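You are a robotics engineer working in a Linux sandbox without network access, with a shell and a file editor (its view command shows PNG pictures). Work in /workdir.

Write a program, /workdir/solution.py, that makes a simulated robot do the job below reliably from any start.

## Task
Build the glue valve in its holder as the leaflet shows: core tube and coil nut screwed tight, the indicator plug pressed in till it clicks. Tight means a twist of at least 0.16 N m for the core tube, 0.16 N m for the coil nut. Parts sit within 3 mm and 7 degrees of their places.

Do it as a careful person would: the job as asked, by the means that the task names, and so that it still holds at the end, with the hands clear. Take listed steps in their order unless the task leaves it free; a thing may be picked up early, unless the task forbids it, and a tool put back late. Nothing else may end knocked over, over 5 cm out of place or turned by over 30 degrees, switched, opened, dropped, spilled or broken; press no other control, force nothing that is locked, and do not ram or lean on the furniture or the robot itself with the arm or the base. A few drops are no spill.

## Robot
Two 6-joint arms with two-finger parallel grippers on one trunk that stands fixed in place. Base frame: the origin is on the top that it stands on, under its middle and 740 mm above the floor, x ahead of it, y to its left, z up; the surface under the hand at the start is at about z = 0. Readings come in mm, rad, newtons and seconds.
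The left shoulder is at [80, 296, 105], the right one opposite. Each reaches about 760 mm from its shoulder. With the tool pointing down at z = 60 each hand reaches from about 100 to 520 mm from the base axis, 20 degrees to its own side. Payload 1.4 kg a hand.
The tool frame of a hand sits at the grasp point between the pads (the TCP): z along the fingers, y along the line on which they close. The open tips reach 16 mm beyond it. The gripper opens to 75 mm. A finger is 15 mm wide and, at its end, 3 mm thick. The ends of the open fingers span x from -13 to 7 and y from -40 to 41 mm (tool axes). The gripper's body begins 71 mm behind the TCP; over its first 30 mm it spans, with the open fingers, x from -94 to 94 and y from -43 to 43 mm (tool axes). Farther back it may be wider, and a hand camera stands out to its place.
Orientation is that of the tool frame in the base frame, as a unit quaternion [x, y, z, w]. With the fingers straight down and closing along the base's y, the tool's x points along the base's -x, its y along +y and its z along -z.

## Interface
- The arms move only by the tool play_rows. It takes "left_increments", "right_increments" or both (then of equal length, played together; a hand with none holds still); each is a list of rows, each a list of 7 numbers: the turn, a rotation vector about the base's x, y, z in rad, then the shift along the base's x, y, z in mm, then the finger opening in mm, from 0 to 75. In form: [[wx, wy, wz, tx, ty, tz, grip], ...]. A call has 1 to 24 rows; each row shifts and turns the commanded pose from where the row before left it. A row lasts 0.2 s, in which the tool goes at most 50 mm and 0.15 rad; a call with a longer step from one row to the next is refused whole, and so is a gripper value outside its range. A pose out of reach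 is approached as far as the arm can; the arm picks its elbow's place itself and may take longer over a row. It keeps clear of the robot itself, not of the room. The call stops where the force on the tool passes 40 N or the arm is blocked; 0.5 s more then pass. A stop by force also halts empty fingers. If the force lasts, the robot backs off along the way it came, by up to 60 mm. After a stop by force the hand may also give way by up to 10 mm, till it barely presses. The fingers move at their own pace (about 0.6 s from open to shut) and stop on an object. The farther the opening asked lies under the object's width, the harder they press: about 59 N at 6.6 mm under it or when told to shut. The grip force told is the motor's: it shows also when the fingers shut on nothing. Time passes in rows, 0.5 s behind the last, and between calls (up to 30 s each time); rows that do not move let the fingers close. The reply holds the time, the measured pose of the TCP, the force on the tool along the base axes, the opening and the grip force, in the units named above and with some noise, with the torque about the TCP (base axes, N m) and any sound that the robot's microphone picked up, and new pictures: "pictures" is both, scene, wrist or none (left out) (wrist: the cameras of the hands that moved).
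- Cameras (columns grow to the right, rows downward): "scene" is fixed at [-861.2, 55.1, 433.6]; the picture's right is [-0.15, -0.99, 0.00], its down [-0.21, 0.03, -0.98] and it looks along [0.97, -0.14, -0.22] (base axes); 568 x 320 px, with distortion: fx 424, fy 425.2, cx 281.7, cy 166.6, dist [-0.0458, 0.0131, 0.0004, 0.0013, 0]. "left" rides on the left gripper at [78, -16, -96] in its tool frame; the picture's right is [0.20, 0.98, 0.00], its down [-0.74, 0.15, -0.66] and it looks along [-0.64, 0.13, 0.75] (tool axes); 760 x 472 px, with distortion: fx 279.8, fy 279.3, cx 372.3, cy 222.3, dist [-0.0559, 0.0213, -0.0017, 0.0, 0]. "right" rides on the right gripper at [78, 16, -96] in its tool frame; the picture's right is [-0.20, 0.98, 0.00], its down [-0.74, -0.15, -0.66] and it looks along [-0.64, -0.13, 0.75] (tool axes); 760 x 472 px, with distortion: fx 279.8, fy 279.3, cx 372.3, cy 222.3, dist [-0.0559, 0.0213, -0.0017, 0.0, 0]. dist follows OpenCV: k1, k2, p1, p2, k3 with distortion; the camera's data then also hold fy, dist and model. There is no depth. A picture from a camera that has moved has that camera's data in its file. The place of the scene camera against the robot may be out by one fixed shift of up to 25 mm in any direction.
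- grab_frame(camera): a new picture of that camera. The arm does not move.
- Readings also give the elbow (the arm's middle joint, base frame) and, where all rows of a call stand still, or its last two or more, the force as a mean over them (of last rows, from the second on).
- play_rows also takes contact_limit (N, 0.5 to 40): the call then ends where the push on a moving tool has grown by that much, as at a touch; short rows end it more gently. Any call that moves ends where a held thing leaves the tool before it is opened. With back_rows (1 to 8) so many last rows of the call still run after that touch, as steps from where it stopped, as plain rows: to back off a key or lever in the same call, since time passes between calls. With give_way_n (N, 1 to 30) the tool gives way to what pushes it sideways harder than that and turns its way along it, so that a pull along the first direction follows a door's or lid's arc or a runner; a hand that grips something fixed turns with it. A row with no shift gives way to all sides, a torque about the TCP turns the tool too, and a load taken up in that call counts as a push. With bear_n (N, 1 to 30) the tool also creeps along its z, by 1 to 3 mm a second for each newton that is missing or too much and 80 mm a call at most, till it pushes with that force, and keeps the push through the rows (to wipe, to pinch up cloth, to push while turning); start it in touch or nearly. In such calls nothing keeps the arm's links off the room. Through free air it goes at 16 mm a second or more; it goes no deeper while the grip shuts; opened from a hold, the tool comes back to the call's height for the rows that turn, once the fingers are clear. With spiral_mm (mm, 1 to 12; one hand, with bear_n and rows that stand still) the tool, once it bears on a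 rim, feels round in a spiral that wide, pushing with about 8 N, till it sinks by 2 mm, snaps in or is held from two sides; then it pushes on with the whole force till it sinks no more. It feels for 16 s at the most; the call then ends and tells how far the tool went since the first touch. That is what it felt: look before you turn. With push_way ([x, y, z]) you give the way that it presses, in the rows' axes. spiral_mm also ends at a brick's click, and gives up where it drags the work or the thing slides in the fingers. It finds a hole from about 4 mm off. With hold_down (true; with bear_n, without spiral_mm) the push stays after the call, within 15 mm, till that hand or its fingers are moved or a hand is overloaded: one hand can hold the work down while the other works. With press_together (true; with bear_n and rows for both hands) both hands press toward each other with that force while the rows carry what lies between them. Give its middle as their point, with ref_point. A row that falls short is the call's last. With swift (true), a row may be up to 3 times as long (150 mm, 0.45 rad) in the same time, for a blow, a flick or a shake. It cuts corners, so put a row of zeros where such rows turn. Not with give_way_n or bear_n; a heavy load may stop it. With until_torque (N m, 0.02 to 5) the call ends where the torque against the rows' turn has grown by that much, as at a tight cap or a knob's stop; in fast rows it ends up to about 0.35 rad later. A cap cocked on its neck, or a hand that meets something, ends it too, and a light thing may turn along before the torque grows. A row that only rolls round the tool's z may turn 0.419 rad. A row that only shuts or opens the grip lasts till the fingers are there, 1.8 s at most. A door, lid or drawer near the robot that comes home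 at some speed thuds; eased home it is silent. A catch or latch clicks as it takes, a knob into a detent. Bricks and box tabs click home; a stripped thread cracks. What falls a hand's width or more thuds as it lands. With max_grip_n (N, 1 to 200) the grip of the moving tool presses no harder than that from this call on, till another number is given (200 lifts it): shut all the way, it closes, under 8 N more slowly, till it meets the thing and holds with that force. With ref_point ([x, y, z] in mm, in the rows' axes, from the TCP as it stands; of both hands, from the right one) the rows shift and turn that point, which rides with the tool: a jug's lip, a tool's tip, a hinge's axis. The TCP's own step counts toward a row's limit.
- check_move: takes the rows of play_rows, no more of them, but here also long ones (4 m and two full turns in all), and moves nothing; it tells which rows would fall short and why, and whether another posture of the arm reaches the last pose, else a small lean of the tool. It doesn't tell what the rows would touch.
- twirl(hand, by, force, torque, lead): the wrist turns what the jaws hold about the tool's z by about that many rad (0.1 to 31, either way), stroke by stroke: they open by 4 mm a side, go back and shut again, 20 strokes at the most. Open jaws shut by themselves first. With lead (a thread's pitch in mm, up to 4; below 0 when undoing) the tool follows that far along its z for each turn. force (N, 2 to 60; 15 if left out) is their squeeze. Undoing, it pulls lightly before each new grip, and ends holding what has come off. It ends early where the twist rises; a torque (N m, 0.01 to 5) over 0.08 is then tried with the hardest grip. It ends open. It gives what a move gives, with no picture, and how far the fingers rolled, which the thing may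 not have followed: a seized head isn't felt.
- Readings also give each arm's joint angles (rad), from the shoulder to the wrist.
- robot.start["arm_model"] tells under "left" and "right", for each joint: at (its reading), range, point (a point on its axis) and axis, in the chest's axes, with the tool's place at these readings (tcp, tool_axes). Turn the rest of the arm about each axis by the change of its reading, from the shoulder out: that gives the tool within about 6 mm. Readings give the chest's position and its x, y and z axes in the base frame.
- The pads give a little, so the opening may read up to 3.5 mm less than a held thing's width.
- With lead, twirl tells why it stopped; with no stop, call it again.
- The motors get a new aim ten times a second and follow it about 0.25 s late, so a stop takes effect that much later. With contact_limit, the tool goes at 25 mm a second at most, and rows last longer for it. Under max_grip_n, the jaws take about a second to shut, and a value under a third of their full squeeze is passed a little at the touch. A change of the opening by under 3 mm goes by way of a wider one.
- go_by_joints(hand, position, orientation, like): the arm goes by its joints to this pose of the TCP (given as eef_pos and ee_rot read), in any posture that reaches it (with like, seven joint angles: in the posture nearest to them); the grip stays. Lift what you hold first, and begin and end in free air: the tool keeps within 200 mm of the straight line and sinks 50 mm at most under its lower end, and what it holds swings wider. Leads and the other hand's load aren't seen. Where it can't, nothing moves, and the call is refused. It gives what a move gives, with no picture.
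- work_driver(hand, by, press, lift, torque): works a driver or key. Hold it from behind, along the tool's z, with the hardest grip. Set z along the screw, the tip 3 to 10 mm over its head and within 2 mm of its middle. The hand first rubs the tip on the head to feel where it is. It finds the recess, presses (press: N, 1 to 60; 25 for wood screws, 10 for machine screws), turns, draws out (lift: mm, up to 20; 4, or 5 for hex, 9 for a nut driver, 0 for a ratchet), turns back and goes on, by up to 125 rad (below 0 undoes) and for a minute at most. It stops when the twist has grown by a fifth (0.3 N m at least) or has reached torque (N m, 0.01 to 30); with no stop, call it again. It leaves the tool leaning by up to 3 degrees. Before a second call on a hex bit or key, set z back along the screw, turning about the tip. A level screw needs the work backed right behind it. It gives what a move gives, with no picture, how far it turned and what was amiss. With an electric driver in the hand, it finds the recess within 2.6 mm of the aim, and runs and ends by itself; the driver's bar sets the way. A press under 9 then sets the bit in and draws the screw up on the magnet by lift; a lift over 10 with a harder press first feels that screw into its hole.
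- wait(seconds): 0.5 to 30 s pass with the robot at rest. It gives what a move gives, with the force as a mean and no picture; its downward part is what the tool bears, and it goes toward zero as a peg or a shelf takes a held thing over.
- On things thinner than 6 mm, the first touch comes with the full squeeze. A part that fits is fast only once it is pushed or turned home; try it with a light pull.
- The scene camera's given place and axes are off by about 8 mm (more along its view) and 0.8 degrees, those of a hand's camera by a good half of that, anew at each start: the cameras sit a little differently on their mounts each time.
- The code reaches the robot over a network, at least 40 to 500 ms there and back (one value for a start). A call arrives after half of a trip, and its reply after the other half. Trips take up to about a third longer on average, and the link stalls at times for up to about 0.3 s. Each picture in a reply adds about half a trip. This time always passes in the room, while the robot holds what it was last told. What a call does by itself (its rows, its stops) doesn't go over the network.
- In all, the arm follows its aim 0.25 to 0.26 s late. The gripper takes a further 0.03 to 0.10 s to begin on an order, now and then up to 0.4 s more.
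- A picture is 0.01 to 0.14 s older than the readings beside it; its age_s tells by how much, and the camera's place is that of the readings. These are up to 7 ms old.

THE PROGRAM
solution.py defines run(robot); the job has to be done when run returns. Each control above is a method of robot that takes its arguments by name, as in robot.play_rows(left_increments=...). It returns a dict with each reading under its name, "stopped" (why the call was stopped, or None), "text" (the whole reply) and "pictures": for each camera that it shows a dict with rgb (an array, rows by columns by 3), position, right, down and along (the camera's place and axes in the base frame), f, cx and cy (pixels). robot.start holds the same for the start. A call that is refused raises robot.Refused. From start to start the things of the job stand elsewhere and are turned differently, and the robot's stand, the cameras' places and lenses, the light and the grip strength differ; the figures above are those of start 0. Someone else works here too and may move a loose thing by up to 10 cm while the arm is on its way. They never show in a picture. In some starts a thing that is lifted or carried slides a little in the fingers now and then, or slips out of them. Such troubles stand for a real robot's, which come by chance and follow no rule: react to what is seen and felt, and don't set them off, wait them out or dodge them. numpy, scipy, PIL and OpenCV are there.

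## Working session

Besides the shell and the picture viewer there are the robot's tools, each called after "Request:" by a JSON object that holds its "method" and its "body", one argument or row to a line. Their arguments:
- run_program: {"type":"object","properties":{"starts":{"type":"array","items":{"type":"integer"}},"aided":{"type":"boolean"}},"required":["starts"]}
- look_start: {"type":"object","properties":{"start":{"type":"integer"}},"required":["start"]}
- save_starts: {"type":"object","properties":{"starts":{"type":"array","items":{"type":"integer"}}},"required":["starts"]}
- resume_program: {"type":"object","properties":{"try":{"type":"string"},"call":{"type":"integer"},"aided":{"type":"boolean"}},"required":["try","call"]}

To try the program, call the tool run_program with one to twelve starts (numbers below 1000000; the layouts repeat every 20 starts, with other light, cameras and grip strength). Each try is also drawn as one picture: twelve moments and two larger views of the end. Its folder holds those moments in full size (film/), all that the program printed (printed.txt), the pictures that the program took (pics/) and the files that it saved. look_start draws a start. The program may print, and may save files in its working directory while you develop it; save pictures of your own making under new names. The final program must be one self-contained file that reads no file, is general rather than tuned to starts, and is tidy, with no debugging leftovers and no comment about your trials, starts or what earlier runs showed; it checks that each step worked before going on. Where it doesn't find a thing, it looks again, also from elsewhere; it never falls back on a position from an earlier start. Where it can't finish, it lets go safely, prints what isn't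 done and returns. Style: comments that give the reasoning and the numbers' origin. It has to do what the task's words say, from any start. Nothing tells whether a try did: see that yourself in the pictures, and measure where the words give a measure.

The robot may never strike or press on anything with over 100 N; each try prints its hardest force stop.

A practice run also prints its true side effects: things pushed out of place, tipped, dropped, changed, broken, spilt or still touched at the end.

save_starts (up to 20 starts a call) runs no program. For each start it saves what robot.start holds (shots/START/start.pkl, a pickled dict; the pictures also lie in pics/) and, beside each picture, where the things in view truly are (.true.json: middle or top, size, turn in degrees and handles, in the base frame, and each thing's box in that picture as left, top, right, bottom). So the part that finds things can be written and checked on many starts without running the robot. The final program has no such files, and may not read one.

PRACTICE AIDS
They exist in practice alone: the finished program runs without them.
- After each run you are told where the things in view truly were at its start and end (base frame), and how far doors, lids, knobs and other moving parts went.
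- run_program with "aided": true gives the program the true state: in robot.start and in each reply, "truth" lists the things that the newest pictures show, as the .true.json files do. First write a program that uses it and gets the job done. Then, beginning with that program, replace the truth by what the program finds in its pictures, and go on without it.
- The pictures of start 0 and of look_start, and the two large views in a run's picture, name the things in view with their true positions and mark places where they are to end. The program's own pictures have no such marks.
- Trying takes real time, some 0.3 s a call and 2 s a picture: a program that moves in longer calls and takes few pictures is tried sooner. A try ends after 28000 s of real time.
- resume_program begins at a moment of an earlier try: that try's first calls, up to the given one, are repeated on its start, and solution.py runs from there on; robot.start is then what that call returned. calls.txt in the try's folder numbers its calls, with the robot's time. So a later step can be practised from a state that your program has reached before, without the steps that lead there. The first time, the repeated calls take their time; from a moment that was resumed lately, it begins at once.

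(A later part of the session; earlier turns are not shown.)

```bash
cd /workdir; cat src/n_task.py src/a_head.py src/e_links.py src/f_belief.py
```

```text
# ---------------------------------------------------------------- the job

SQUEEZE_TO_TURN = {'tube': 200, 'nut': 45}      # the hardest grip slips on the tube's shank at 0.3 N m


class Job(Builder):
    def survey(self):
        """Look round with both hands; find the holder, which also tells the arms' errors, and then the rest."""
        world = self.world
        for arm in world.arms.values():
            self.park(arm)
        for arm in world.arms.values():
            pictures = []
            for inward, far in (-10, 0), (25, 0), (60, 0), (60, 1), (25, 1), (-10, 1):
                self.travel(arm, self.stance(arm, inward, *((250, 235, 22) if far else (190, 165, 3))))
                pictures.append(self.picture(arm))
                world.shots.append(Shot(pictures[-1], arm))
            world.learn_camera(arm, pictures)
            self.park(arm)
        self.find('holder', np.array([350, 0]), 450, world.shots)
        world.set_down('leaflet', find_leaflet(world), spread(1, 1))
        for name in LOOSE:
            world.lost[name] = world.at('holder')
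            sighting = (finder := Finder(world, name, world.shots, world.at('holder')[:2, 3], 450)).best()
            if sighting and sighting.views > 1 and sighting.usual:
                finder.accept(sighting)
        for name in list(world.lost):
            self.find(name, world.at('holder')[:2, 3], 400, world.shots)

    def catch_up(self, name):
        """Find again whatever has been moved or has fallen; the part in work may have landed in the valve."""
        world = self.world
        for thing in filter(world.lost.__contains__, LOOSE):
            last = world.lost[thing]
            if thing == name and norm((last - place_of(world, name, 0))[:2, 3]) < 15 and self.inspect(name):
                continue
            try:
                self.find(thing, last[:2, 3], 150, self.recent[-1:])
            except Trouble:
                self.find(thing, world.at('holder')[:2, 3], 500)

    def is_in(self, name, depth):
        """Whether a part stands in the valve at least so deep, upright and turned as the leaflet shows."""
        T, step = self.world.at(name), STEPS[name]
        turned = min(abs((self.yaw(name) - yaw + 180) % 360 - 180) for yaw in step.yaws) if step.yaws else 0
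        return (norm((T - place_of(self.world, name, 0))[:2, 3]) < 3 and self.depth(name) > depth
                and angle_between(T[:3, 2], Z) < 6 and turned < 5)

    def bring(self, name, failed):
        """Take a part and put it into the valve, or down where it can be taken better."""
        move = Planner(self.world, name).plan(failed)
        failed.append(move)
        self.take(name, move)
        if move.spot is not None:
            self.put_down(name, move.arm, move.spot)
            failed.clear()
            return
        self.snapped = False
        self.insert(name, move.arm)
        if name == 'plug':
            self.press(name, move.arm)
        self.let_go(move.arm, name)
        self.world.lose(name)
        if not self.inspect(name, self.look(move.arm)):
            raise Trouble('the %s did not stay in the valve' % name)

    def recover(self):
        """Bring the hands up and empty after a trouble, with a held part left on the bench."""
        for arm in self.world.arms.values():
            held = self.held_by(arm)
            if not held and arm.grip < 5:
                self.fingers(arm, arm.opening + 12)
            gap, height = self.room(arm, arm.q[None])[0]
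            if held or gap < 15 or height < 60:
                depth = self.depth(held) if held and norm((self.world.at(held) - place_of(self.world, held, 0))[:2, 3]) < 15 else -99
                self.lift(arm, max(25, depth - STEPS[held].clear + 3) if held else 25)
            if held:
                self.look(arm)
                self.put_down(held, arm, Planner(self.world, held).spot_for(arm))

    def assemble(self, name):
        step, failed, trouble = STEPS[name], [], None
        for _ in range(12):
            try:
                if trouble:
                    self.recover()
                    self.world.lose(name)
                    self.catch_up(name)
                    trouble = None
                if name in SQUEEZE_TO_TURN and self.is_in(name, step.lead - 2):
                    self.screw(name, SQUEEZE_TO_TURN[name])
                    if self.is_in(name, step.seat - 2):
                        return
                    raise Trouble('it is tight before it is down')
                if self.is_in(name, step.seat - 2) and (name != 'plug' or self.snapped):
                    return
                self.bring(name, failed)
            except (Trouble, self.robot.Refused) as error:
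                print(trouble := '%s: %s' % (name, error))
        raise Trouble('the %s is not in place' % name)


def run(robot):
    job, to_do = Job(robot), list(PARTS)
    try:
        job.survey()
        while to_do:
            job.assemble(to_do[0])
            to_do.pop(0)
    except (Trouble, robot.Refused) as trouble:
        print('Not done: %s (%s)' % (', '.join(to_do), trouble))
    with contextlib.suppress(Trouble, robot.Refused):
        job.recover()
        for arm in job.world.arms.values():
            job.park(arm)
"""Build the glue valve in its holder with two soft arms and their hand cameras.

Units are mm, rad and N; a pose is a 4 x 4 matrix; a small change of a pose is a
shift of its origin followed by a rotation vector (six numbers).
"""
import collections
import contextlib
import functools
import itertools

import cv2
import numpy as np
from scipy.spatial import ConvexHull

HANDS = ('right', 'left')
DEG = np.pi / 180
X, Y, Z = np.eye(3)


class Trouble(Exception):
    """A step did not work out; the text says what was seen or felt."""


# ---------------------------------------------------------------- poses

def skew(v):
    return np.cross(np.eye(3), np.asarray(v, float)[..., None, :])


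def rot(v):
    """Rotation matrix of a rotation vector, or of a stack of them."""
    K = skew(v)
    a = np.linalg.norm(v, axis=-1)[..., None, None]
    return np.eye(3) + np.sinc(a / np.pi) * K + np.sinc(a / 2 / np.pi) ** 2 / 2 * K @ K


def rotvec(T):
    return cv2.Rodrigues(np.ascontiguousarray(T[:3, :3]))[0].ravel()


def pose(p=(0, 0, 0), R=np.eye(3)):
    T = np.zeros(np.broadcast_shapes(np.shape(p)[:-1], R.shape[:-2]) + (4, 4))
    T[..., :3, :3], T[..., :3, 3], T[..., 3, 3] = R, p, 1
    return T


def turn(axis, degrees):
    return pose(R=rot(np.multiply.outer(np.radians(degrees), axis)))


def inv(T):
    return np.linalg.inv(T)


def apply(T, points):
    return np.asarray(points, float) @ T[:3, :3].T + T[:3, 3]


def norm(v):
    return np.linalg.norm(v, axis=-1)


def unit(v):
    return v / np.maximum(norm(v), 1e-12)[..., None]


def nudge(T, change):
    return pose(T[:3, 3] + change[:3], rot(change[3:]) @ T[:3, :3])


def change_to(T, start):
    """The change that nudges `start` to T."""
    return np.r_[T[:3, 3] - start[:3, 3], rotvec(T[:3, :3] @ start[:3, :3].T)]


def carry(lever):
    """Maps the change of a pose to that of a point fixed to it, `lever` away."""
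    M = np.eye(6)
    M[:3, 3:] = -skew(lever)
    return M


def twice(T):
    """Turns both halves of a change by the rotation of T."""
    return np.kron(np.eye(2), T[:3, :3])


def spread(mm, degrees):
    """Covariance of a pose from standard deviations (one number or three each)."""
    return np.diag(np.r_[np.ones(3) * mm, np.ones(3) * degrees * DEG] ** 2)


def heading(v):
    return np.degrees(np.arctan2(v[1], v[0]))


def angle_between(u, v):
    return np.degrees(np.arccos(np.clip(unit(u) @ unit(v), -1, 1)))


# ---------------------------------------------------------------- kinematics

JOINTS = [0, 1, 3, 4, 5, 6]                 # of the seven readings, the third is no joint


class Links:
    """An arm as drawn: a swivel, three parallel hinges, a wrist swing and a roll.

    Its tool stands at Rz(q0) Ry(q1 + q2 + q3) Rx(q4) Rz(q5), and the last two axes meet, so
    both ways of the kinematics have a closed form. The methods take stacks of postures.
    """

    def __init__(self, model, chest):
        point, axis = np.array(model['point'])[JOINTS] + chest, np.array(model['axis'])[JOINTS]
        self.sense = np.where([1, 0, 0, 0, 1, 1], np.sign(axis[0, 2]), 1)   # one arm counts mirrored
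        self.range = np.sort(self.posture(np.transpose(model['range'])), axis=0).T
        wrist = point[4] + axis[4] * (axis[4] @ (point[5] - point[4]))
        chain = np.array([*point[:4], wrist, np.array(model['tcp']) + chest])
        self.base = chain[0]
        frames = self.frames(self.posture(model['at']))[[0, 1, 2, 3, 5]]
        self.links = np.einsum('kji,kj->ki', frames, np.diff(chain, axis=0)) * [1, 0, 1]

    def posture(self, readings):
        return (np.array(readings)[..., JOINTS] - [0, 0, 0, 0, np.pi / 2, 0]) * self.sense

    @staticmethod
    def frames(q):
        turns = rot(q[..., None] * [Z, Y, Y, Y, X, Z])
        return np.stack(list(itertools.accumulate(np.moveaxis(turns, -3, 0), np.matmul)), -3)

    def chain(self, q):
        """Tool pose; points on the six axes; the six axes."""
        R = self.frames(q)
        steps = (R[..., [0, 1, 2, 3, 5], :, :] @ self.links[..., None])[..., 0]
        points = self.base + np.cumsum(np.insert(steps, 0, 0, axis=-2), -2)
        axes = (R @ np.array([Z, Y, Y, Y, X, Z])[..., None])[..., 0]
        return pose(points[..., 5, :], R[..., 5, :, :]), points[..., [0, 1, 2, 3, 4, 4], :], axes

    def tool(self, q):
        return self.chain(q)[0]

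    def jacobian(self, q):
        T, points, axes = self.chain(q)
        return np.vstack([np.cross(axes, T[:3, 3] - points).T, axes.T])

    def angles(self, T):
        """Joint angles (elbow up) for tool poses; NaN where the arm is too short."""
        wrist = T[..., :3, 3] - T[..., :3, :3] @ self.links[4] - self.base
        swivel = np.arctan2(wrist[..., 1], wrist[..., 0])
        M = rot(-swivel[..., None] * Z) @ T[..., :3, :3]
        pitch = np.arctan2(M[..., 0, 2], M[..., 2, 2]) % (2 * np.pi)
        # In the arm's plane, as complex numbers z + i x, a hinge multiplies by exp(i q).
        post, upper, fore, palm = self.links[:4, 2] + 1j * self.links[:4, 0]
        span = wrist[..., 2] + 1j * norm(wrist[..., :2]) - post - palm * np.exp(1j * pitch)
        with np.errstate(invalid='ignore'):
            bend = np.arccos((abs(span) ** 2 - abs(upper) ** 2 - abs(fore) ** 2) / (2 * abs(upper * fore)))
        elbow = bend - np.angle(fore / upper)
        shoulder = np.angle(span * np.conj(upper + fore * np.exp(1j * elbow)))
        return np.stack([swivel, shoulder, elbow, pitch - shoulder - elbow,
                         -np.arcsin(M[..., 1, 2].clip(-1, 1)), np.arctan2(M[..., 1, 0], M[..., 1, 1])], -1)

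    def slack(self, q):
        """Degrees to the nearest joint limit; negative where q is no solution."""
        room = np.minimum(q - self.range[:, 0], self.range[:, 1] - q).min(-1)
        return np.nan_to_num(room / DEG, nan=-90)

    def weight(self, q):
        """Torque of the arm's weight on each joint (N m), from rough masses of the links."""
        T, points, axes = self.chain(q)
        hand = T[..., :3, 3] + T[..., :3, :3] @ [-30, 0, -85]
        middles = np.stack([*np.moveaxis(points[..., 1:5, :] + points[..., 2:, :], -2, 0) / 2, hand], -2)
        beyond = np.triu(np.ones((6, 6)))[:, 1:] * [1.3, 1., .45, .4, .75]
        lever = beyond @ middles - beyond.sum(1)[:, None] * points
        return (np.cross(lever, -9.81e-3 * Z) * axes).sum(-1)


# ---------------------------------------------------------------- what is known, and how well

class Belief:
    """One Kalman filter over the arms' errors, the cameras' mounts and the poses of all things.

    A frame is a pair: a pose, and its Jacobian by the filter's state.
    """

    def __init__(self, sizes):
        ends = np.cumsum(list(sizes.values()))
        self.rows = {key: slice(end - n, end) for (key, n), end in zip(sizes.items(), ends)}
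        self.value = {}
        self.P = np.zeros((ends[-1], ends[-1]))

    def put(self, key, value, cov, tie=None):
        """Set a block anew; `tie` tells how it depends on the present state."""
        rows = self.rows[key]
        tie = np.zeros((len(cov), len(self.P))) if tie is None else tie
        cross = tie @ self.P
        self.P[rows], self.P[:, rows] = cross, cross.T
        self.P[rows, rows] = cross @ tie.T + cov
        self.value[key] = value

    def loosen(self, key, cov):
        self.P[self.rows[key], self.rows[key]] += cov

    def fade(self, key, keep, cov):
        rows = self.rows[key]
        self.put(key, keep * self.value[key], cov, keep * np.eye(len(self.P))[rows])

    def ground(self):
        return np.eye(4), np.zeros((6, len(self.P)))

    def frame(self, key, parent):
        (T, G), local = parent, self.value[key]
        G = carry(T[:3, :3] @ local[:3, 3]) @ G
        G[:, self.rows[key]] += twice(T)
        return T @ local, G

    def cov(self, G):
        return G @ self.P @ G.T

    def learn(self, G, info, pull):
        """Take in a measurement of G x, given by its normal equations."""
        gain = self.P @ G.T @ inv(np.eye(len(G)) + info @ self.cov(G))
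        step = gain @ pull
        self.P -= gain @ info @ G @ self.P
        self.P = (self.P + self.P.T) / 2
        for key, old in self.value.items():
            change = step[self.rows[key]]
            self.value[key] = nudge(old, change) if old.ndim == 2 else old + change


def against(frame, other):
    """Jacobian of one frame as it appears to another (in the base's axes)."""
    return frame[1] - carry(frame[0][:3, 3] - other[0][:3, 3]) @ other[1]


# The links stand off the motors' readings by fixed offsets, by bending under their weight
# (degrees per N m), by play (degrees, behind the last movement) and by a rest that changes
# with the posture. Means and spreads were measured by looking at the holder from many sides.
ERRORS = np.r_[np.zeros(6), 0, .05, .15, .3, .7, 0, -.1, -.04, -.01, -.04, -.08, -.08] * DEG
ERRORS_SD = np.r_[np.full(6, 1.5), 0, .05, .08, .3, .4, 0, .04, .03, .03, .04, .04, .04] * DEG
REST_SD = np.array([.06, .06, .08, .15, .15, .15]) * DEG


class Arm:
    """An arm as it truly stands."""

    def __init__(self, name, start, belief):
        self.name, self.belief = name, belief
        self.links = Links(start['arm_model'][name], np.array(start['chest position']))
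        self.q = self.links.posture(start[name + '_joint angles'])
        self.play = np.zeros(6)
        self.read(start)
        picture = start['pictures'][name]
        axes = np.array([picture['right'], picture['down'], picture['along']]).T
        given = pose(picture['position'], rot(rotvec(axes)))
        belief.put((name, 'errors'), ERRORS, np.diag(ERRORS_SD ** 2))
        belief.put((name, 'rest'), np.zeros(6), np.diag(REST_SD ** 2))
        belief.put((name, 'foot'), pose(self.links.base), spread(.5, .1))
        belief.put((name, 'flange'), np.eye(4), spread(.7, .3))
        belief.put((name, 'camera'), inv(self.links.tool(self.q)) @ given, spread(5, .5))

    @staticmethod
    def blocks(name):
        return {(name, key): 18 if key == 'errors' else 6 for key in ('errors', 'rest', 'foot', 'flange', 'camera')}

    def read(self, reply):
        """Joint angles are told to 0.03 degrees, the tool's place to 0.1 mm: use both."""
        q = self.links.posture(reply[self.name + '_joint angles'])
        J = self.links.jacobian(q)[:3]
        miss = reply[self.name + '_eef_pos'] - self.links.tool(q)[:3, 3]
        q += J.T @ np.linalg.solve(J @ J.T + (.1 / .03 / DEG) ** 2 * np.eye(3), miss)
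        moved, self.q = q - self.q, q
        self.play = np.clip(self.play + moved / (.1 * DEG), -1, 1)
        self.opening = reply[self.name + '_opening']
        if (self.name, 'rest') in self.belief.value:
            keep = np.exp(-norm(moved) / .6)
            jitter = np.minimum(.015 * DEG + .1 * abs(moved), .04 * DEG)
            self.belief.fade((self.name, 'rest'), keep, np.diag((1 - keep ** 2) * REST_SD ** 2 + jitter ** 2))

    def causes(self, q, play):
        """What each of the 18 error numbers is multiplied by, as three rows of six."""
        return np.stack(np.broadcast_arrays(1., self.links.weight(q), play), -2)

    def error(self, q, play):
        errors, rest = (self.belief.value[self.name, key] for key in ('errors', 'rest'))
        return (self.causes(q, play) * errors.reshape(3, 6)).sum(-2) + rest

    def tool_frame(self, q=None, play=None):
        q, play = (self.q, self.play) if q is None else (q, play)
        true = q + self.error(q, play)
        foot, G = self.belief.frame((self.name, 'foot'), self.belief.ground())
        T = foot @ pose(-self.links.base) @ self.links.tool(true)
        G, J = carry(T[:3, 3] - foot[:3, 3]) @ G, self.links.jacobian(true)
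        G[:, self.belief.rows[self.name, 'errors']] = np.tile(J, 3) * self.causes(q, play).ravel()
        G[:, self.belief.rows[self.name, 'rest']] = J
        return self.belief.frame((self.name, 'flange'), (T, G))

    def camera_frame(self, *stance):
        return self.belief.frame((self.name, 'camera'), self.tool_frame(*stance))

    @property
    def T(self):
        return self.tool_frame()[0]

    def tool(self, q):
        """True tool poses at these readings."""
        foot, flange = (self.belief.value[self.name, key] for key in ('foot', 'flange'))
        return foot @ pose(-self.links.base) @ self.links.tool(q + self.error(q, self.play)) @ flange

    def angles(self, T):
        """The readings at which the tool truly has these poses."""
        foot, flange = (self.belief.value[self.name, key] for key in ('foot', 'flange'))
        q = true = self.links.angles(pose(self.links.base) @ inv(foot) @ T @ inv(flange))
        for _ in range(2):
            q = true - self.error(q, self.play)
        return q
```

```bash
cd /workdir; cat src/g_world.py src/h_find.py src/i_room.py
```

```text
# ---------------------------------------------------------------- the bench as it is seen

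class Shot(View):
    """A hand camera's picture, with the stance of the arm that took it."""

    def __init__(self, picture, arm):
        self.arm, self.stance = arm, (arm.q, arm.play)
        self.hand, self.seen = hand_model(round(arm.opening)), {}
        super().__init__(picture, np.eye(4))
        self.refresh()

    def refresh(self):
        self.frame = self.arm.camera_frame(*self.stance)
        self.T = self.frame[0]
        self.own_hand = self.hand, self.arm.tool_frame(*self.stance)[0]

    def paints(self):
        """The paint of each pixel.

        Told by log(red / green), log(blue / green) and log(green), each less the wood's own in
        this picture: so taken, they hardly change with the light or the camera's colour cast.
        """
        r, g, b = np.log(cv2.GaussianBlur(self.rgb.astype(np.float32), (0, 0), .7) + 6).transpose(2, 0, 1)
        tint, usual = np.dstack([r - g, b - g, g]), [.15, -.28, 5]
        hand = cv2.dilate(self.coarse_cast([self.own_hand]), np.ones((7, 7))) > 0
        wood = tint[~hand & (abs(tint - usual) < [.13, .17, .6]).all(2)]
        red, blue, light = (tint - np.median(np.vstack([wood, usual]), axis=0)).transpose(2, 0, 1)
        rules = {HIDDEN: hand, BLUE: (red < -.35) & (blue > .5), RED: (red > .1) & (red + .5 * blue > .2),
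                 BRASS: (blue < -.25) & (light > -1.3), BLACK: light + np.minimum(red - blue, 0) < -1.15, GREY: blue - red > .17}
        return np.select(list(rules.values()), list(rules), WOOD).astype(np.uint8)


class World:
    """The arms and the things, as far as they have been seen."""

    def __init__(self, start):
        self.belief = Belief({**Arm.blocks('right'), **Arm.blocks('left'), **dict.fromkeys(MODELS, 6)})
        self.arms = {name: Arm(name, start, self.belief) for name in HANDS}
        self.lost = {}                  # for each thing that has to be looked for: where it was last
        self.shots = []                 # the pictures that were taken to look round
        self.carrier = {}               # for each known thing: the arm that holds it, or None

    def frame(self, name):
        arm = self.carrier[name]
        return self.belief.frame(name, arm.tool_frame() if arm else self.belief.ground())

    def at(self, name):
        return self.frame(name)[0]

    def placed(self, but=()):
        return [(MODELS[name], self.at(name)) for name in self.carrier if name not in but] + [MOUNTS]

    def set_down(self, name, T, cov, tie=None):
        self.carrier[name] = None
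        self.lost.pop(name, None)
        self.belief.put(name, T, cov, tie)

    def lose(self, name):
        if name in self.carrier:
            self.lost[name] = self.at(name)
            del self.carrier[name]

    def is_gone(self, shot, name):
        """Whether a picture shows bare wood where a thing should be."""
        middle = middle_of(name)[0]
        points = apply(self.at(name), middle + .7 * (part_points(name)[:, :3] - middle))
        shown = shot.shows(points, self.hiding(shot, but=[name]))
        return shown.mean() > .7 and np.mean(label_at(shot.paints, shot.pixels(points[None, shown])) == WOOD) > .9

    def wood_at(self, spots):
        """For spots on the bench, the pictures' vote: from 1 (all show wood) to -1 (all show something else)."""
        votes = []
        for shot in self.shots:
            shot.refresh()
            paint = label_at(shot.paints, shot.pixels(np.insert(spots.astype(float), 2, 0, -1)))
            votes.append(np.select([paint == WOOD, paint != HIDDEN], [1, -1], 0))
        return np.sum(votes, 0) / np.maximum(np.count_nonzero(votes, 0), 1)

    def looseness(self, name, T):
        """How far a thing that was just found may be from its stance: on the holder's plate it may lean."""
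        middle = apply(T, middle_of(name)[0])
        leans = name in PARTS and gap_to([(MODELS['holder'], self.at('holder'))], moved_balls(T, part_points(name))[None]) < 6
        cov = spread((5, 5, 5), (10, 10, 10)) if leans else spread((5, 5, .1), (.1, .1, 10))
        return carry(T[:3, 3] - middle) @ cov @ carry(T[:3, 3] - middle).T

    def unexplained(self, shot, name=None):
        """A picture's paints, less what the known things (but one) account for."""
        shot.refresh()
        drawn, paints = shot.coarse_cast(self.placed(but=[name])), shot.paints.copy()
        near = lambda mask, pixels: cv2.dilate(mask.astype(np.uint8), np.ones((2 * pixels + 1,) * 2)) > 0
        for paint in BLUE, BRASS, GREY, BLACK, RED:
            paints[near(drawn == paint, 3) & (paints == paint)] = HIDDEN
        paints[np.where(paints == WOOD, drawn > 0, near(drawn == HIDDEN, 10))] = HIDDEN
        return paints

    def respin(self, name, up):
        """Turn a round part's frame about its axis till its x points most toward `up`."""
        up = up @ self.at(name)[:3, :2]
        if name in ROUND and norm(up) > .3:
            self.belief.value[name] = self.belief.value[name] @ turn(Z, heading(up))

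    def hiding(self, shot, but=()):
        hands = [shot.own_hand] + [(hand_model(round(arm.opening)), arm.T) for arm in self.arms.values() if arm is not shot.arm]
        return hands + self.placed(but)

    def fit(self, shot, name, extra=0.):
        """Look for a known thing where it should be; `extra` widens the search."""
        shot.refresh()
        frame, hiding = self.frame(name), self.hiding(shot, but=[name])
        T, cov = frame[0], self.belief.cov(against(frame, shot.frame)) + self.blur(shot, name, frame[0]) + extra
        return Fit(shot, MODELS[name], T, cov, hiding)

    def slip(self, name):
        """How a held part may slide and turn between the pads (covariance in the tool's axes)."""
        held = self.belief.value[name]
        down = self.carrier[name].T[2, :3] * [1, 0, 1]
        cov = spread((2, .03, 2), (.1, 5, .1))
        cov[:3, :3] += 3 ** 2 * np.outer(down, down)
        return carry(held[:3, 3] - PAD) @ cov @ carry(held[:3, 3] - PAD).T

    @staticmethod
    def blur(shot, name, T):
        """What no number of edge points removes: a fifth of a pixel, and 0.2 mm in the model's size."""
        corners = corners_of(MODELS[name])
        lever, size = T[:3, :3] @ corners.mean(0), np.sort(np.ptp(corners, axis=0))[1] / 2
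        sight = T[:3, 3] + lever - shot.eye
        cov = spread(.2 * norm(sight) / shot.K[0, 0], .2 + np.degrees(.1 / size))
        cov[:3, :3] += (.2 / size) ** 2 * np.outer(sight, sight)
        return carry(-lever) @ cov @ carry(-lever).T

    def absorb(self, shot, name, fit):
        frame = self.frame(name)
        damp = inv(np.eye(6) + fit.info @ self.blur(shot, name, frame[0]))
        self.belief.learn(against(frame, shot.frame), damp @ fit.info, damp @ fit.pull)
        shot.refresh()

    def track(self, shot, names=None):
        """Fit the known things, the surest first. Leaves each one's quality in shot.seen."""
        doubt = {name: self.belief.cov(against(self.frame(name), shot.frame))[:3, :3].trace() for name in self.carrier}
        for name in sorted(names or doubt, key=lambda name: (name != 'holder', doubt[name])):
            if name == 'leaflet' or name != 'holder' and norm(self.at(name)[:3, 3] - shot.eye) > 380:
                continue
            fit, arm = self.fit(shot, name), self.carrier[name]
            for scale in (1, 9) if arm else ():
                if scale == 1 or fit.quality < .4:
                    slid = self.fit(shot, name, scale * twice(arm.T) @ self.slip(name) @ twice(arm.T).T)
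                    if slid.quality > max(1.3 * fit.quality, .35):
                        self.belief.loosen(name, scale * self.slip(name))
                        fit = slid
            if fit.count >= 20:
                shot.seen[name] = fit
                if fit.quality > .35 and fit.surprise < 5:
                    self.absorb(shot, name, fit)

    def review(self, shots, names):
        """Track things in earlier pictures; in each, the arm had a rest error of its own."""
        for shot in shots:
            self.belief.fade((shot.arm.name, 'rest'), 0, np.diag(REST_SD ** 2))
            self.track(shot, names)
            self.belief.fade((shot.arm.name, 'rest'), 0, np.diag(REST_SD ** 2))

    def attach(self, name, arm):
        """From now on a thing goes with this arm's tool, or (None) stays on the bench."""
        frame, parent = self.frame(name), arm.tool_frame() if arm else self.belief.ground()
        self.belief.put(name, inv(parent[0]) @ frame[0], np.zeros((6, 6)), twice(parent[0]).T @ against(frame, parent))
        self.carrier[name] = arm

    def grasped(self, name, arm):
        """The fingers have shut: that moves a part to their middle and its axis into their plane."""
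        self.attach(name, arm)
        held = self.belief.value[name]
        lever = held[:3, 2] * (held[:3, 2] @ (PAD - held[:3, 3]))
        self.belief.loosen(name, carry(-lever) @ spread((.25, 1, .25), (2, 1, 2)) @ carry(-lever).T)
        A = np.array([carry(lever)[1] / .2, np.r_[0, 0, 0, np.cross(held[:3, 2], Y)] / (.5 * DEG)])
        miss = -np.array([(held[1, 3] + lever[1]) / .2, held[1, 2] / (.5 * DEG)])
        self.belief.learn(np.eye(len(self.belief.P))[self.belief.rows[name]], A.T @ A, A.T @ miss)

    def learn_camera(self, arm, pictures):
        """Place the camera on its hand by the two fingertips.

        The brightest value of each pixel over several pictures leaves the dark fingers on a
        clean ground. The end of a finger, as it shows, is 6.5 mm ahead of the TCP, 1.6 mm
        outside its pad and 16 mm along the tool.
        """
        key = arm.name, 'camera'
        given = self.belief.value[key]
        view = View({**pictures[0], 'rgb': np.max([p['rgb'] for p in pictures], axis=0)}, given)
        tips = np.array([[6.5, s * (arm.opening / 2 + 1.6), 16] for s in (1, -1)])
        seen = [finger_end(view.lab[..., 0], *uv) for uv in view.pixels(tips).astype(int)]
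        tips, seen, normals = np.repeat(tips, 2, 0), np.repeat(seen, 2, 0), np.tile(np.eye(2), (2, 1))
        G = np.eye(len(self.belief.P))[self.belief.rows[key]]
        change = np.zeros(6)
        for _ in range(4):
            view.T = nudge(given, change)
            A = -view.sensitivity(tips, normals, view.eye) / .3         # good to 0.3 pixels
            pull = A.T @ (((seen - view.pixels(tips)) * normals).sum(1) / .3 + A @ change)
            change = np.linalg.solve(A.T @ A + inv(self.belief.cov(G)), pull)
        self.belief.learn(G, A.T @ A, pull)


def finger_end(lightness, u, v, zoom=6):
    """The highest pixel of the dark wedge that comes into the patch round (u, v) from below."""
    patch = cv2.resize(lightness[v - 45:v + 60, u - 50:u + 50], None, fx=zoom, fy=zoom, interpolation=cv2.INTER_CUBIC)
    level = (np.percentile(patch[-10 * zoom:], 3) + np.median(patch)) / 2
    for _ in range(2):
        labels = cv2.connectedComponents((patch < level).astype(np.uint8))[1]
        rows, columns = np.nonzero(labels == np.bincount(labels[-5 * zoom:].ravel(), minlength=2)[1:].argmax() + 1)
        y = rows.min()
        x = columns[rows < y + 2.5 * zoom].mean()
        near = patch[max(y - 5 * zoom, 0):y + 10 * zoom, max(int(x) - 8 * zoom, 0):int(x) + 8 * zoom]
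        level = np.percentile(near, [3, 70]).mean()
    return np.array([u - 50, v - 45]) + (np.array([x, y]) + .5) / zoom - .5


# ---------------------------------------------------------------- finding things

KEY = {**dict.fromkeys(MODELS, GREY), 'holder': RED, 'rack': BLACK, 'coil': BLACK, 'body': BLUE, 'nozzle': BRASS, 'nut': BRASS}

IN_RACK = {'spring': 24, 'plug': 21}        # the height of the part's foot in one of the rack's four holes

# What a pixel (column: the paint seen) says for a thing that has a paint there (row). Steel
# mirrors the wood. The first row is for a margin round the thing, where it should have ended.
#                 wood blue brass grey black red hidden
GAIN = np.array([[0, -1, -1, -1, -1, -1, -.1],
                 [-1, 1, -.5, .2, .3, -.5, 0],
                 [-.7, -.5, 1, -.3, 0, -.2, 0],
                 [-.25, -.5, -.5, 1, 0, -.5, 0],
                 [-1, -.3, .2, .2, 1, -.3, 0],
                 [-.7, -.5, 0, 0, .2, 1, 0]], np.float32)


def blobs(mask):
    """Middle and size (pixels) of each connected patch of a mask."""
    mask = cv2.morphologyEx(mask.astype(np.uint8), cv2.MORPH_OPEN, np.ones((2, 2)))
    stats, middles = cv2.connectedComponentsWithStats(cv2.morphologyEx(mask, cv2.MORPH_CLOSE, np.ones((5, 5))))[2:]
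    return zip(middles[1:], stats[1:, cv2.CC_STAT_AREA])


def middle_of(name):
    corners = corners_of(MODELS[name])
    return (corners.min(0) + corners.max(0)) / 2, norm(np.ptp(corners, axis=0)) / 2


def resting(name, R, spot=(0, 0)):
    """The pose in which a thing, turned by R, touches the bench with its middle over a spot."""
    return pose(np.r_[spot - apply(R, middle_of(name)[0])[:2], -apply(R, part_points(name)[:, :3])[:, 2].min()]) @ R


def ways_to_rest(name):
    """How a thing can be turned when it rests on the bench: upright first, then lying with its x up."""
    upright, lying, over = turn(Y, (0, -90, 180))
    return {'holder': [upright], 'rack': [upright], 'needle': [lying],
            'tube': [upright, turn(Y, -99.5)]                   # on its collar's rim and its shoulder
            }.get(name, [upright, lying, over] + [*turn(X, (-90, 90))] * (name not in ROUND))


@functools.lru_cache
def stances(name):
    """The same as poses, at turns 20 degrees apart."""
    return [resting(name, spin @ R) for R in ways_to_rest(name)
            for spin in turn(Z, [0] if name in ROUND and abs(R[2, 2]) > .9 else range(0, 360, 20))]


Sighting = collections.namedtuple('Sighting', 'merit T shot views usual')     # views: in how many its edges fit


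class Finder:
    """Looks for one thing in some pictures: first by its paints, then by its edges."""

    def __init__(self, world, name, shots, near, within):
        self.world, self.name, self.shots, self.near, self.within = world, name, shots, near, within
        self.middle, self.radius = middle_of(name)
        self.paints = {shot: world.unexplained(shot, name) for shot in shots}

    def match(self, shot, T, reach):
        """How well the thing's paints agree with a picture (up to 1), and its pose, best shifted by
        up to `reach` sixteenths of its radius."""
        middle = apply(T, self.middle)
        centre, step = shot.pixels(middle), self.radius * shot.K[0, 0] / max((middle - shot.eye) @ shot.T[:3, 2], 50) / 16
        grid = lambda n: centre + step * np.mgrid[-n:n + 1, -n:n + 1].T
        drawn = cast([(MODELS[self.name], T)], shot.eye, shot.rays(grid(19)).reshape(-1, 3))[1].reshape(39, 39)
        seen = label_at(self.paints[shot], grid(19 + reach))
        margin = cv2.dilate(drawn, np.ones((7, 7))).astype(bool) & ~cv2.dilate(drawn, np.ones((3, 3))).astype(bool)
        mean = lambda paint, mask: cv2.matchTemplate(GAIN[paint][seen], mask.astype(np.float32), cv2.TM_CCORR) / max(mask.sum(), 1)
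        weights = np.sqrt(np.bincount(drawn[drawn > 0]))        # small patches, like the red inlet, tell the turn
        scores = mean(0, margin) + sum(mean(paint, drawn == paint) * w / weights.sum() for paint, w in enumerate(weights) if w)
        best = np.unravel_index(scores.argmax(), scores.shape)
        return scores[best], pose(shot.at_height(grid(reach)[best], middle[2]) - middle) @ T

    def guesses(self, shot):
        """For each patch of the thing's main paint and of about its size, the stances that match best."""
        leaflet = [(MODELS[name], self.world.at(name)) for name in self.world.carrier if name == 'leaflet']
        for centre, pixels in blobs(self.paints[shot] == KEY[self.name]):
            spot = shot.at_height(centre, 15)
            sight = spot - shot.eye
            size = np.sqrt(pixels) * (sight @ shot.T[:3, 2]) / shot.K[0, 0] / self.radius
            within = min(400 + 4 * self.radius, first_hit(leaflet, shot.eye, unit(sight)[None])[0])
            if norm(sight) < within and .25 < size < 2.2 and pixels > 20 and norm(spot[:2] - self.near) < self.within:
                poses = [pose(shot.at_height(centre, m[2]) - m) @ T for T in stances(self.name) for m in [apply(T, self.middle)]
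                         if self.name != 'holder' or T[:3, 1] @ spot > 0]           # its lettering faces the worker
                yield from sorted((self.match(shot, T, 8) for T in poses), key=lambda match: -match[0] * self.usual(match[1]))[:3]

    def seats(self):
        """For the spring and the plug: each hole of the rack, with the picture that shows it best."""
        for x in (-66, -22, 22, 66) if self.name in IN_RACK and 'rack' in self.world.carrier else ():
            T = self.world.at('rack') @ pose((x, 0, IN_RACK[self.name]))
            yield T, self.shots[self.scores(T).argmax()]

    def spots(self):
        """The likeliest poses on the bench, each with the picture that gave it."""
        guesses = [(score, T, shot) for shot in self.shots for score, T in self.guesses(shot) if score > .1]
        things, distinct = self.world.placed(but=[self.name, 'holder']), []
        for _, T, shot in sorted(guesses, key=lambda guess: -guess[0]):
            if len(distinct) < 20 and not any(self.alike(T, other) for other, _ in distinct):
                distinct += [(T, shot)] * int(gap_to(things, moved_balls(T, part_points(self.name))[None])[0] > -7)
        for T, shot in sorted(distinct, key=lambda guess: -self.scores(guess[0]).sum() * self.usual(guess[0]))[:6]:
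            middle = pose(apply(T, self.middle))
            turned = [self.match(shot, middle @ spin @ inv(middle) @ T, 3) for spin in turn(Z, range(-15, 16, 5))]
            yield max(turned, key=lambda match: match[0])[1], shot

    def scores(self, T):
        """The paints' agreement in each picture; those from afar count less."""
        return np.array([self.match(shot, T, 5)[0] * min(1, 350 / norm(shot.eye - T[:3, 3])) ** 2 for shot in self.shots])

    def alike(self, T, other):
        turned = angle_between(T[:3, 2], other[:3, 2]) if self.name in ROUND else norm(rotvec(T @ inv(other))) / DEG
        return turned < 25 and norm(apply(T, self.middle) - apply(other, self.middle)) < self.radius / 2

    def usual(self, T):
        """Of stances that look much alike, the one in which such a thing is laid out is the likelier."""
        return 1.25 if abs(T[2, 2] - ways_to_rest(self.name)[0][2, 2]) < .1 else 1

    def check(self, shot, T):
        """Lay the model on the picture's edges. Gives their quality and the pose, at the same height."""
        cov = self.world.belief.cov(against((T, 0), shot.frame)) + self.world.looseness(self.name, T)
        fit = Fit(shot, MODELS[self.name], T, cov, self.world.hiding(shot, but=[self.name]))
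        was, found = apply(T, self.middle), apply(fit.T, self.middle)
        spin = turn(Z, rotvec(fit.T @ inv(T))[2] / DEG)
        return fit.quality * min(1, fit.count / 30), pose(shot.at_height(shot.pixels(found), was[2])) @ spin @ pose(-was) @ T

    def best(self):
        """The best sighting, or None. The edges of other things fit to 0.35 at most."""
        for guesses in (self.seats(), self.spots()) if self.shots else ():
            found = []
            for T, shot in guesses:
                quality, T = self.check(shot, T)
                paint = self.scores(T)
                others = [self.shots[k] for k in np.argsort(-paint)[:3] if paint[k] > .1 and self.shots[k] is not shot]
                edges = np.array([quality] + [self.check(other, T)[0] for other in others[:2]])
                if edges.max() > .36 and paint.max() > .15:
                    found.append(Sighting(edges.mean() * paint.clip(-.1).sum() * self.usual(T), T, shot, (edges > .36).sum(), self.usual(T) > 1))
            if found:
                return max(found, key=lambda sighting: sighting.merit)

    def accept(self, sighting):
        T, first, world = sighting.T, sighting.shot, self.world
        aside = np.sqrt(world.belief.cov(against((T, 0), first.frame)).diagonal()[:2].max())
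        world.set_down(self.name, T, world.looseness(self.name, T) + spread((aside, aside, 0), 0))
        world.review(sorted(self.shots, key=lambda shot: (shot is not first, shot.arm is not first.arm, norm(shot.eye - T[:3, 3]))), [self.name])


def find_leaflet(world):
    """It stands behind the holder, facing the same way: a footprint with wood before and beside it."""
    cell, best = 5, []
    spots = np.mgrid[-450:451:cell, 0:451:cell].T
    shape = np.ones((22, 96), np.float32)           # 110 x 480 mm
    shape[6:, 6:-6] = -.5
    for yaw in range(-12, 13, 2):
        T = world.at('holder') @ turn(Z, yaw)
        wood = world.wood_at(apply(T, np.insert(spots, 2, 0, -1))[..., :2]).astype(np.float32)
        _, score, _, (u, v) = cv2.minMaxLoc(cv2.matchTemplate(wood, shape, cv2.TM_CCORR))
        best.append((score / abs(shape).sum(), T @ pose((*spots[v, u] + [47.5 * cell, 5.5 * cell + 96], 0))))
    return max(best, key=lambda found: found[0])[1]


# ---------------------------------------------------------------- room to move

def finger_balls():
    """Balls (x, y from the pad, z, radius) that fill a finger's wedge."""
    balls = []
    for z in (14.5, 11, 7, 2, -4, -11, -20, -30, -41, -53):
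        far, thick = np.interp(-z, [-14, 8, 58], [-2.7, -21.6, -62]), np.interp(-z, [-16, 8, 58], [3.2, 6.2, 26])
        r = thick / 2
        balls += [(x, r, z, r) for x in np.linspace(7.3 - r, far + r, int(np.clip((7.3 - far) / thick, 3, 5)))]
    return np.array(balls)


FINGER = finger_balls()
PALM = np.array([(x, y, -75, 14) for x in (-58, -40, -22) for y in (-50, -25, 0, 25, 50)]
                + [(-44, 0, -112, 42), (-44, 0, -160, 42), (30, 0, -105, 24), (78, 16, -98, 22), (78, -16, -98, 22)])
HAND = np.vstack([FINGER, FINGER * [1, -1, 1, 1], PALM])
FINGERTIP = HAND[:, 2] > -25


def hand_balls(opening):
    """The hand's balls for an opening, or for a stack of them."""
    outward = np.outer(np.repeat([1, -1, 0], [len(FINGER), len(FINGER), len(PALM)]), [0, .5, 0, 0])
    return HAND + np.multiply.outer(opening, outward)


@functools.lru_cache
def part_points(name):
    """Points on a part's edges, as balls of no size."""
    points = np.vstack([solid.edges(eye, 7)[0] for solid in MODELS[name] for eye in (np.array([300, 200, 400.]), np.array([-300, -200, -400.]))])
    points = points[np.unique(np.round(points / 5), axis=0, return_index=True)[1]]
    return np.c_[points, np.zeros(len(points))]


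def moved_balls(T, balls):
    centres = balls[..., :3] @ np.swapaxes(T[..., :3, :3], -1, -2) + T[..., None, :3, 3]
    return np.concatenate([centres, np.broadcast_to(balls[..., 3:], centres.shape[:-1] + (1,))], -1)


def link_balls(arm, q):
    """Balls along the upper arm, forearm and wrist; the links are up to 80 mm thick."""
    joints = arm.links.chain(q)[1]
    share = np.linspace(0, 1, 6)[:, None]
    centres = np.concatenate([joints[..., k, None, :] * (1 - share) + joints[..., k + 1, None, :] * share for k in (1, 2)]
                             + [joints[..., 4:5, :]], -2)
    return np.concatenate([centres, np.full(centres.shape[:-1] + (1,), 45.)], -1)


def gap_to(placed, balls, far=40.):
    """Least distance, up to `far`, of each set of balls (n, m, 4) from (model, pose) pairs."""
    flat = balls.reshape(-1, 4)
    gap = np.full(len(flat), far)
    for model, T in placed:
        local, corners = apply(inv(T), flat[:, :3]), corners_of(model)
        outside = np.maximum(corners.min(0) - local, local - corners.max(0)).max(1)
        near = np.flatnonzero(outside - flat[:, 3] < gap)
        for solid in model if len(near) else ():
            gap[near] = np.minimum(gap[near], solid.distance(local[near]) - flat[near, 3])
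    return gap.reshape(balls.shape[:-1]).min(-1)


def height_of(balls):
    return (balls[..., 2] - balls[..., 3]).min(-1)
```

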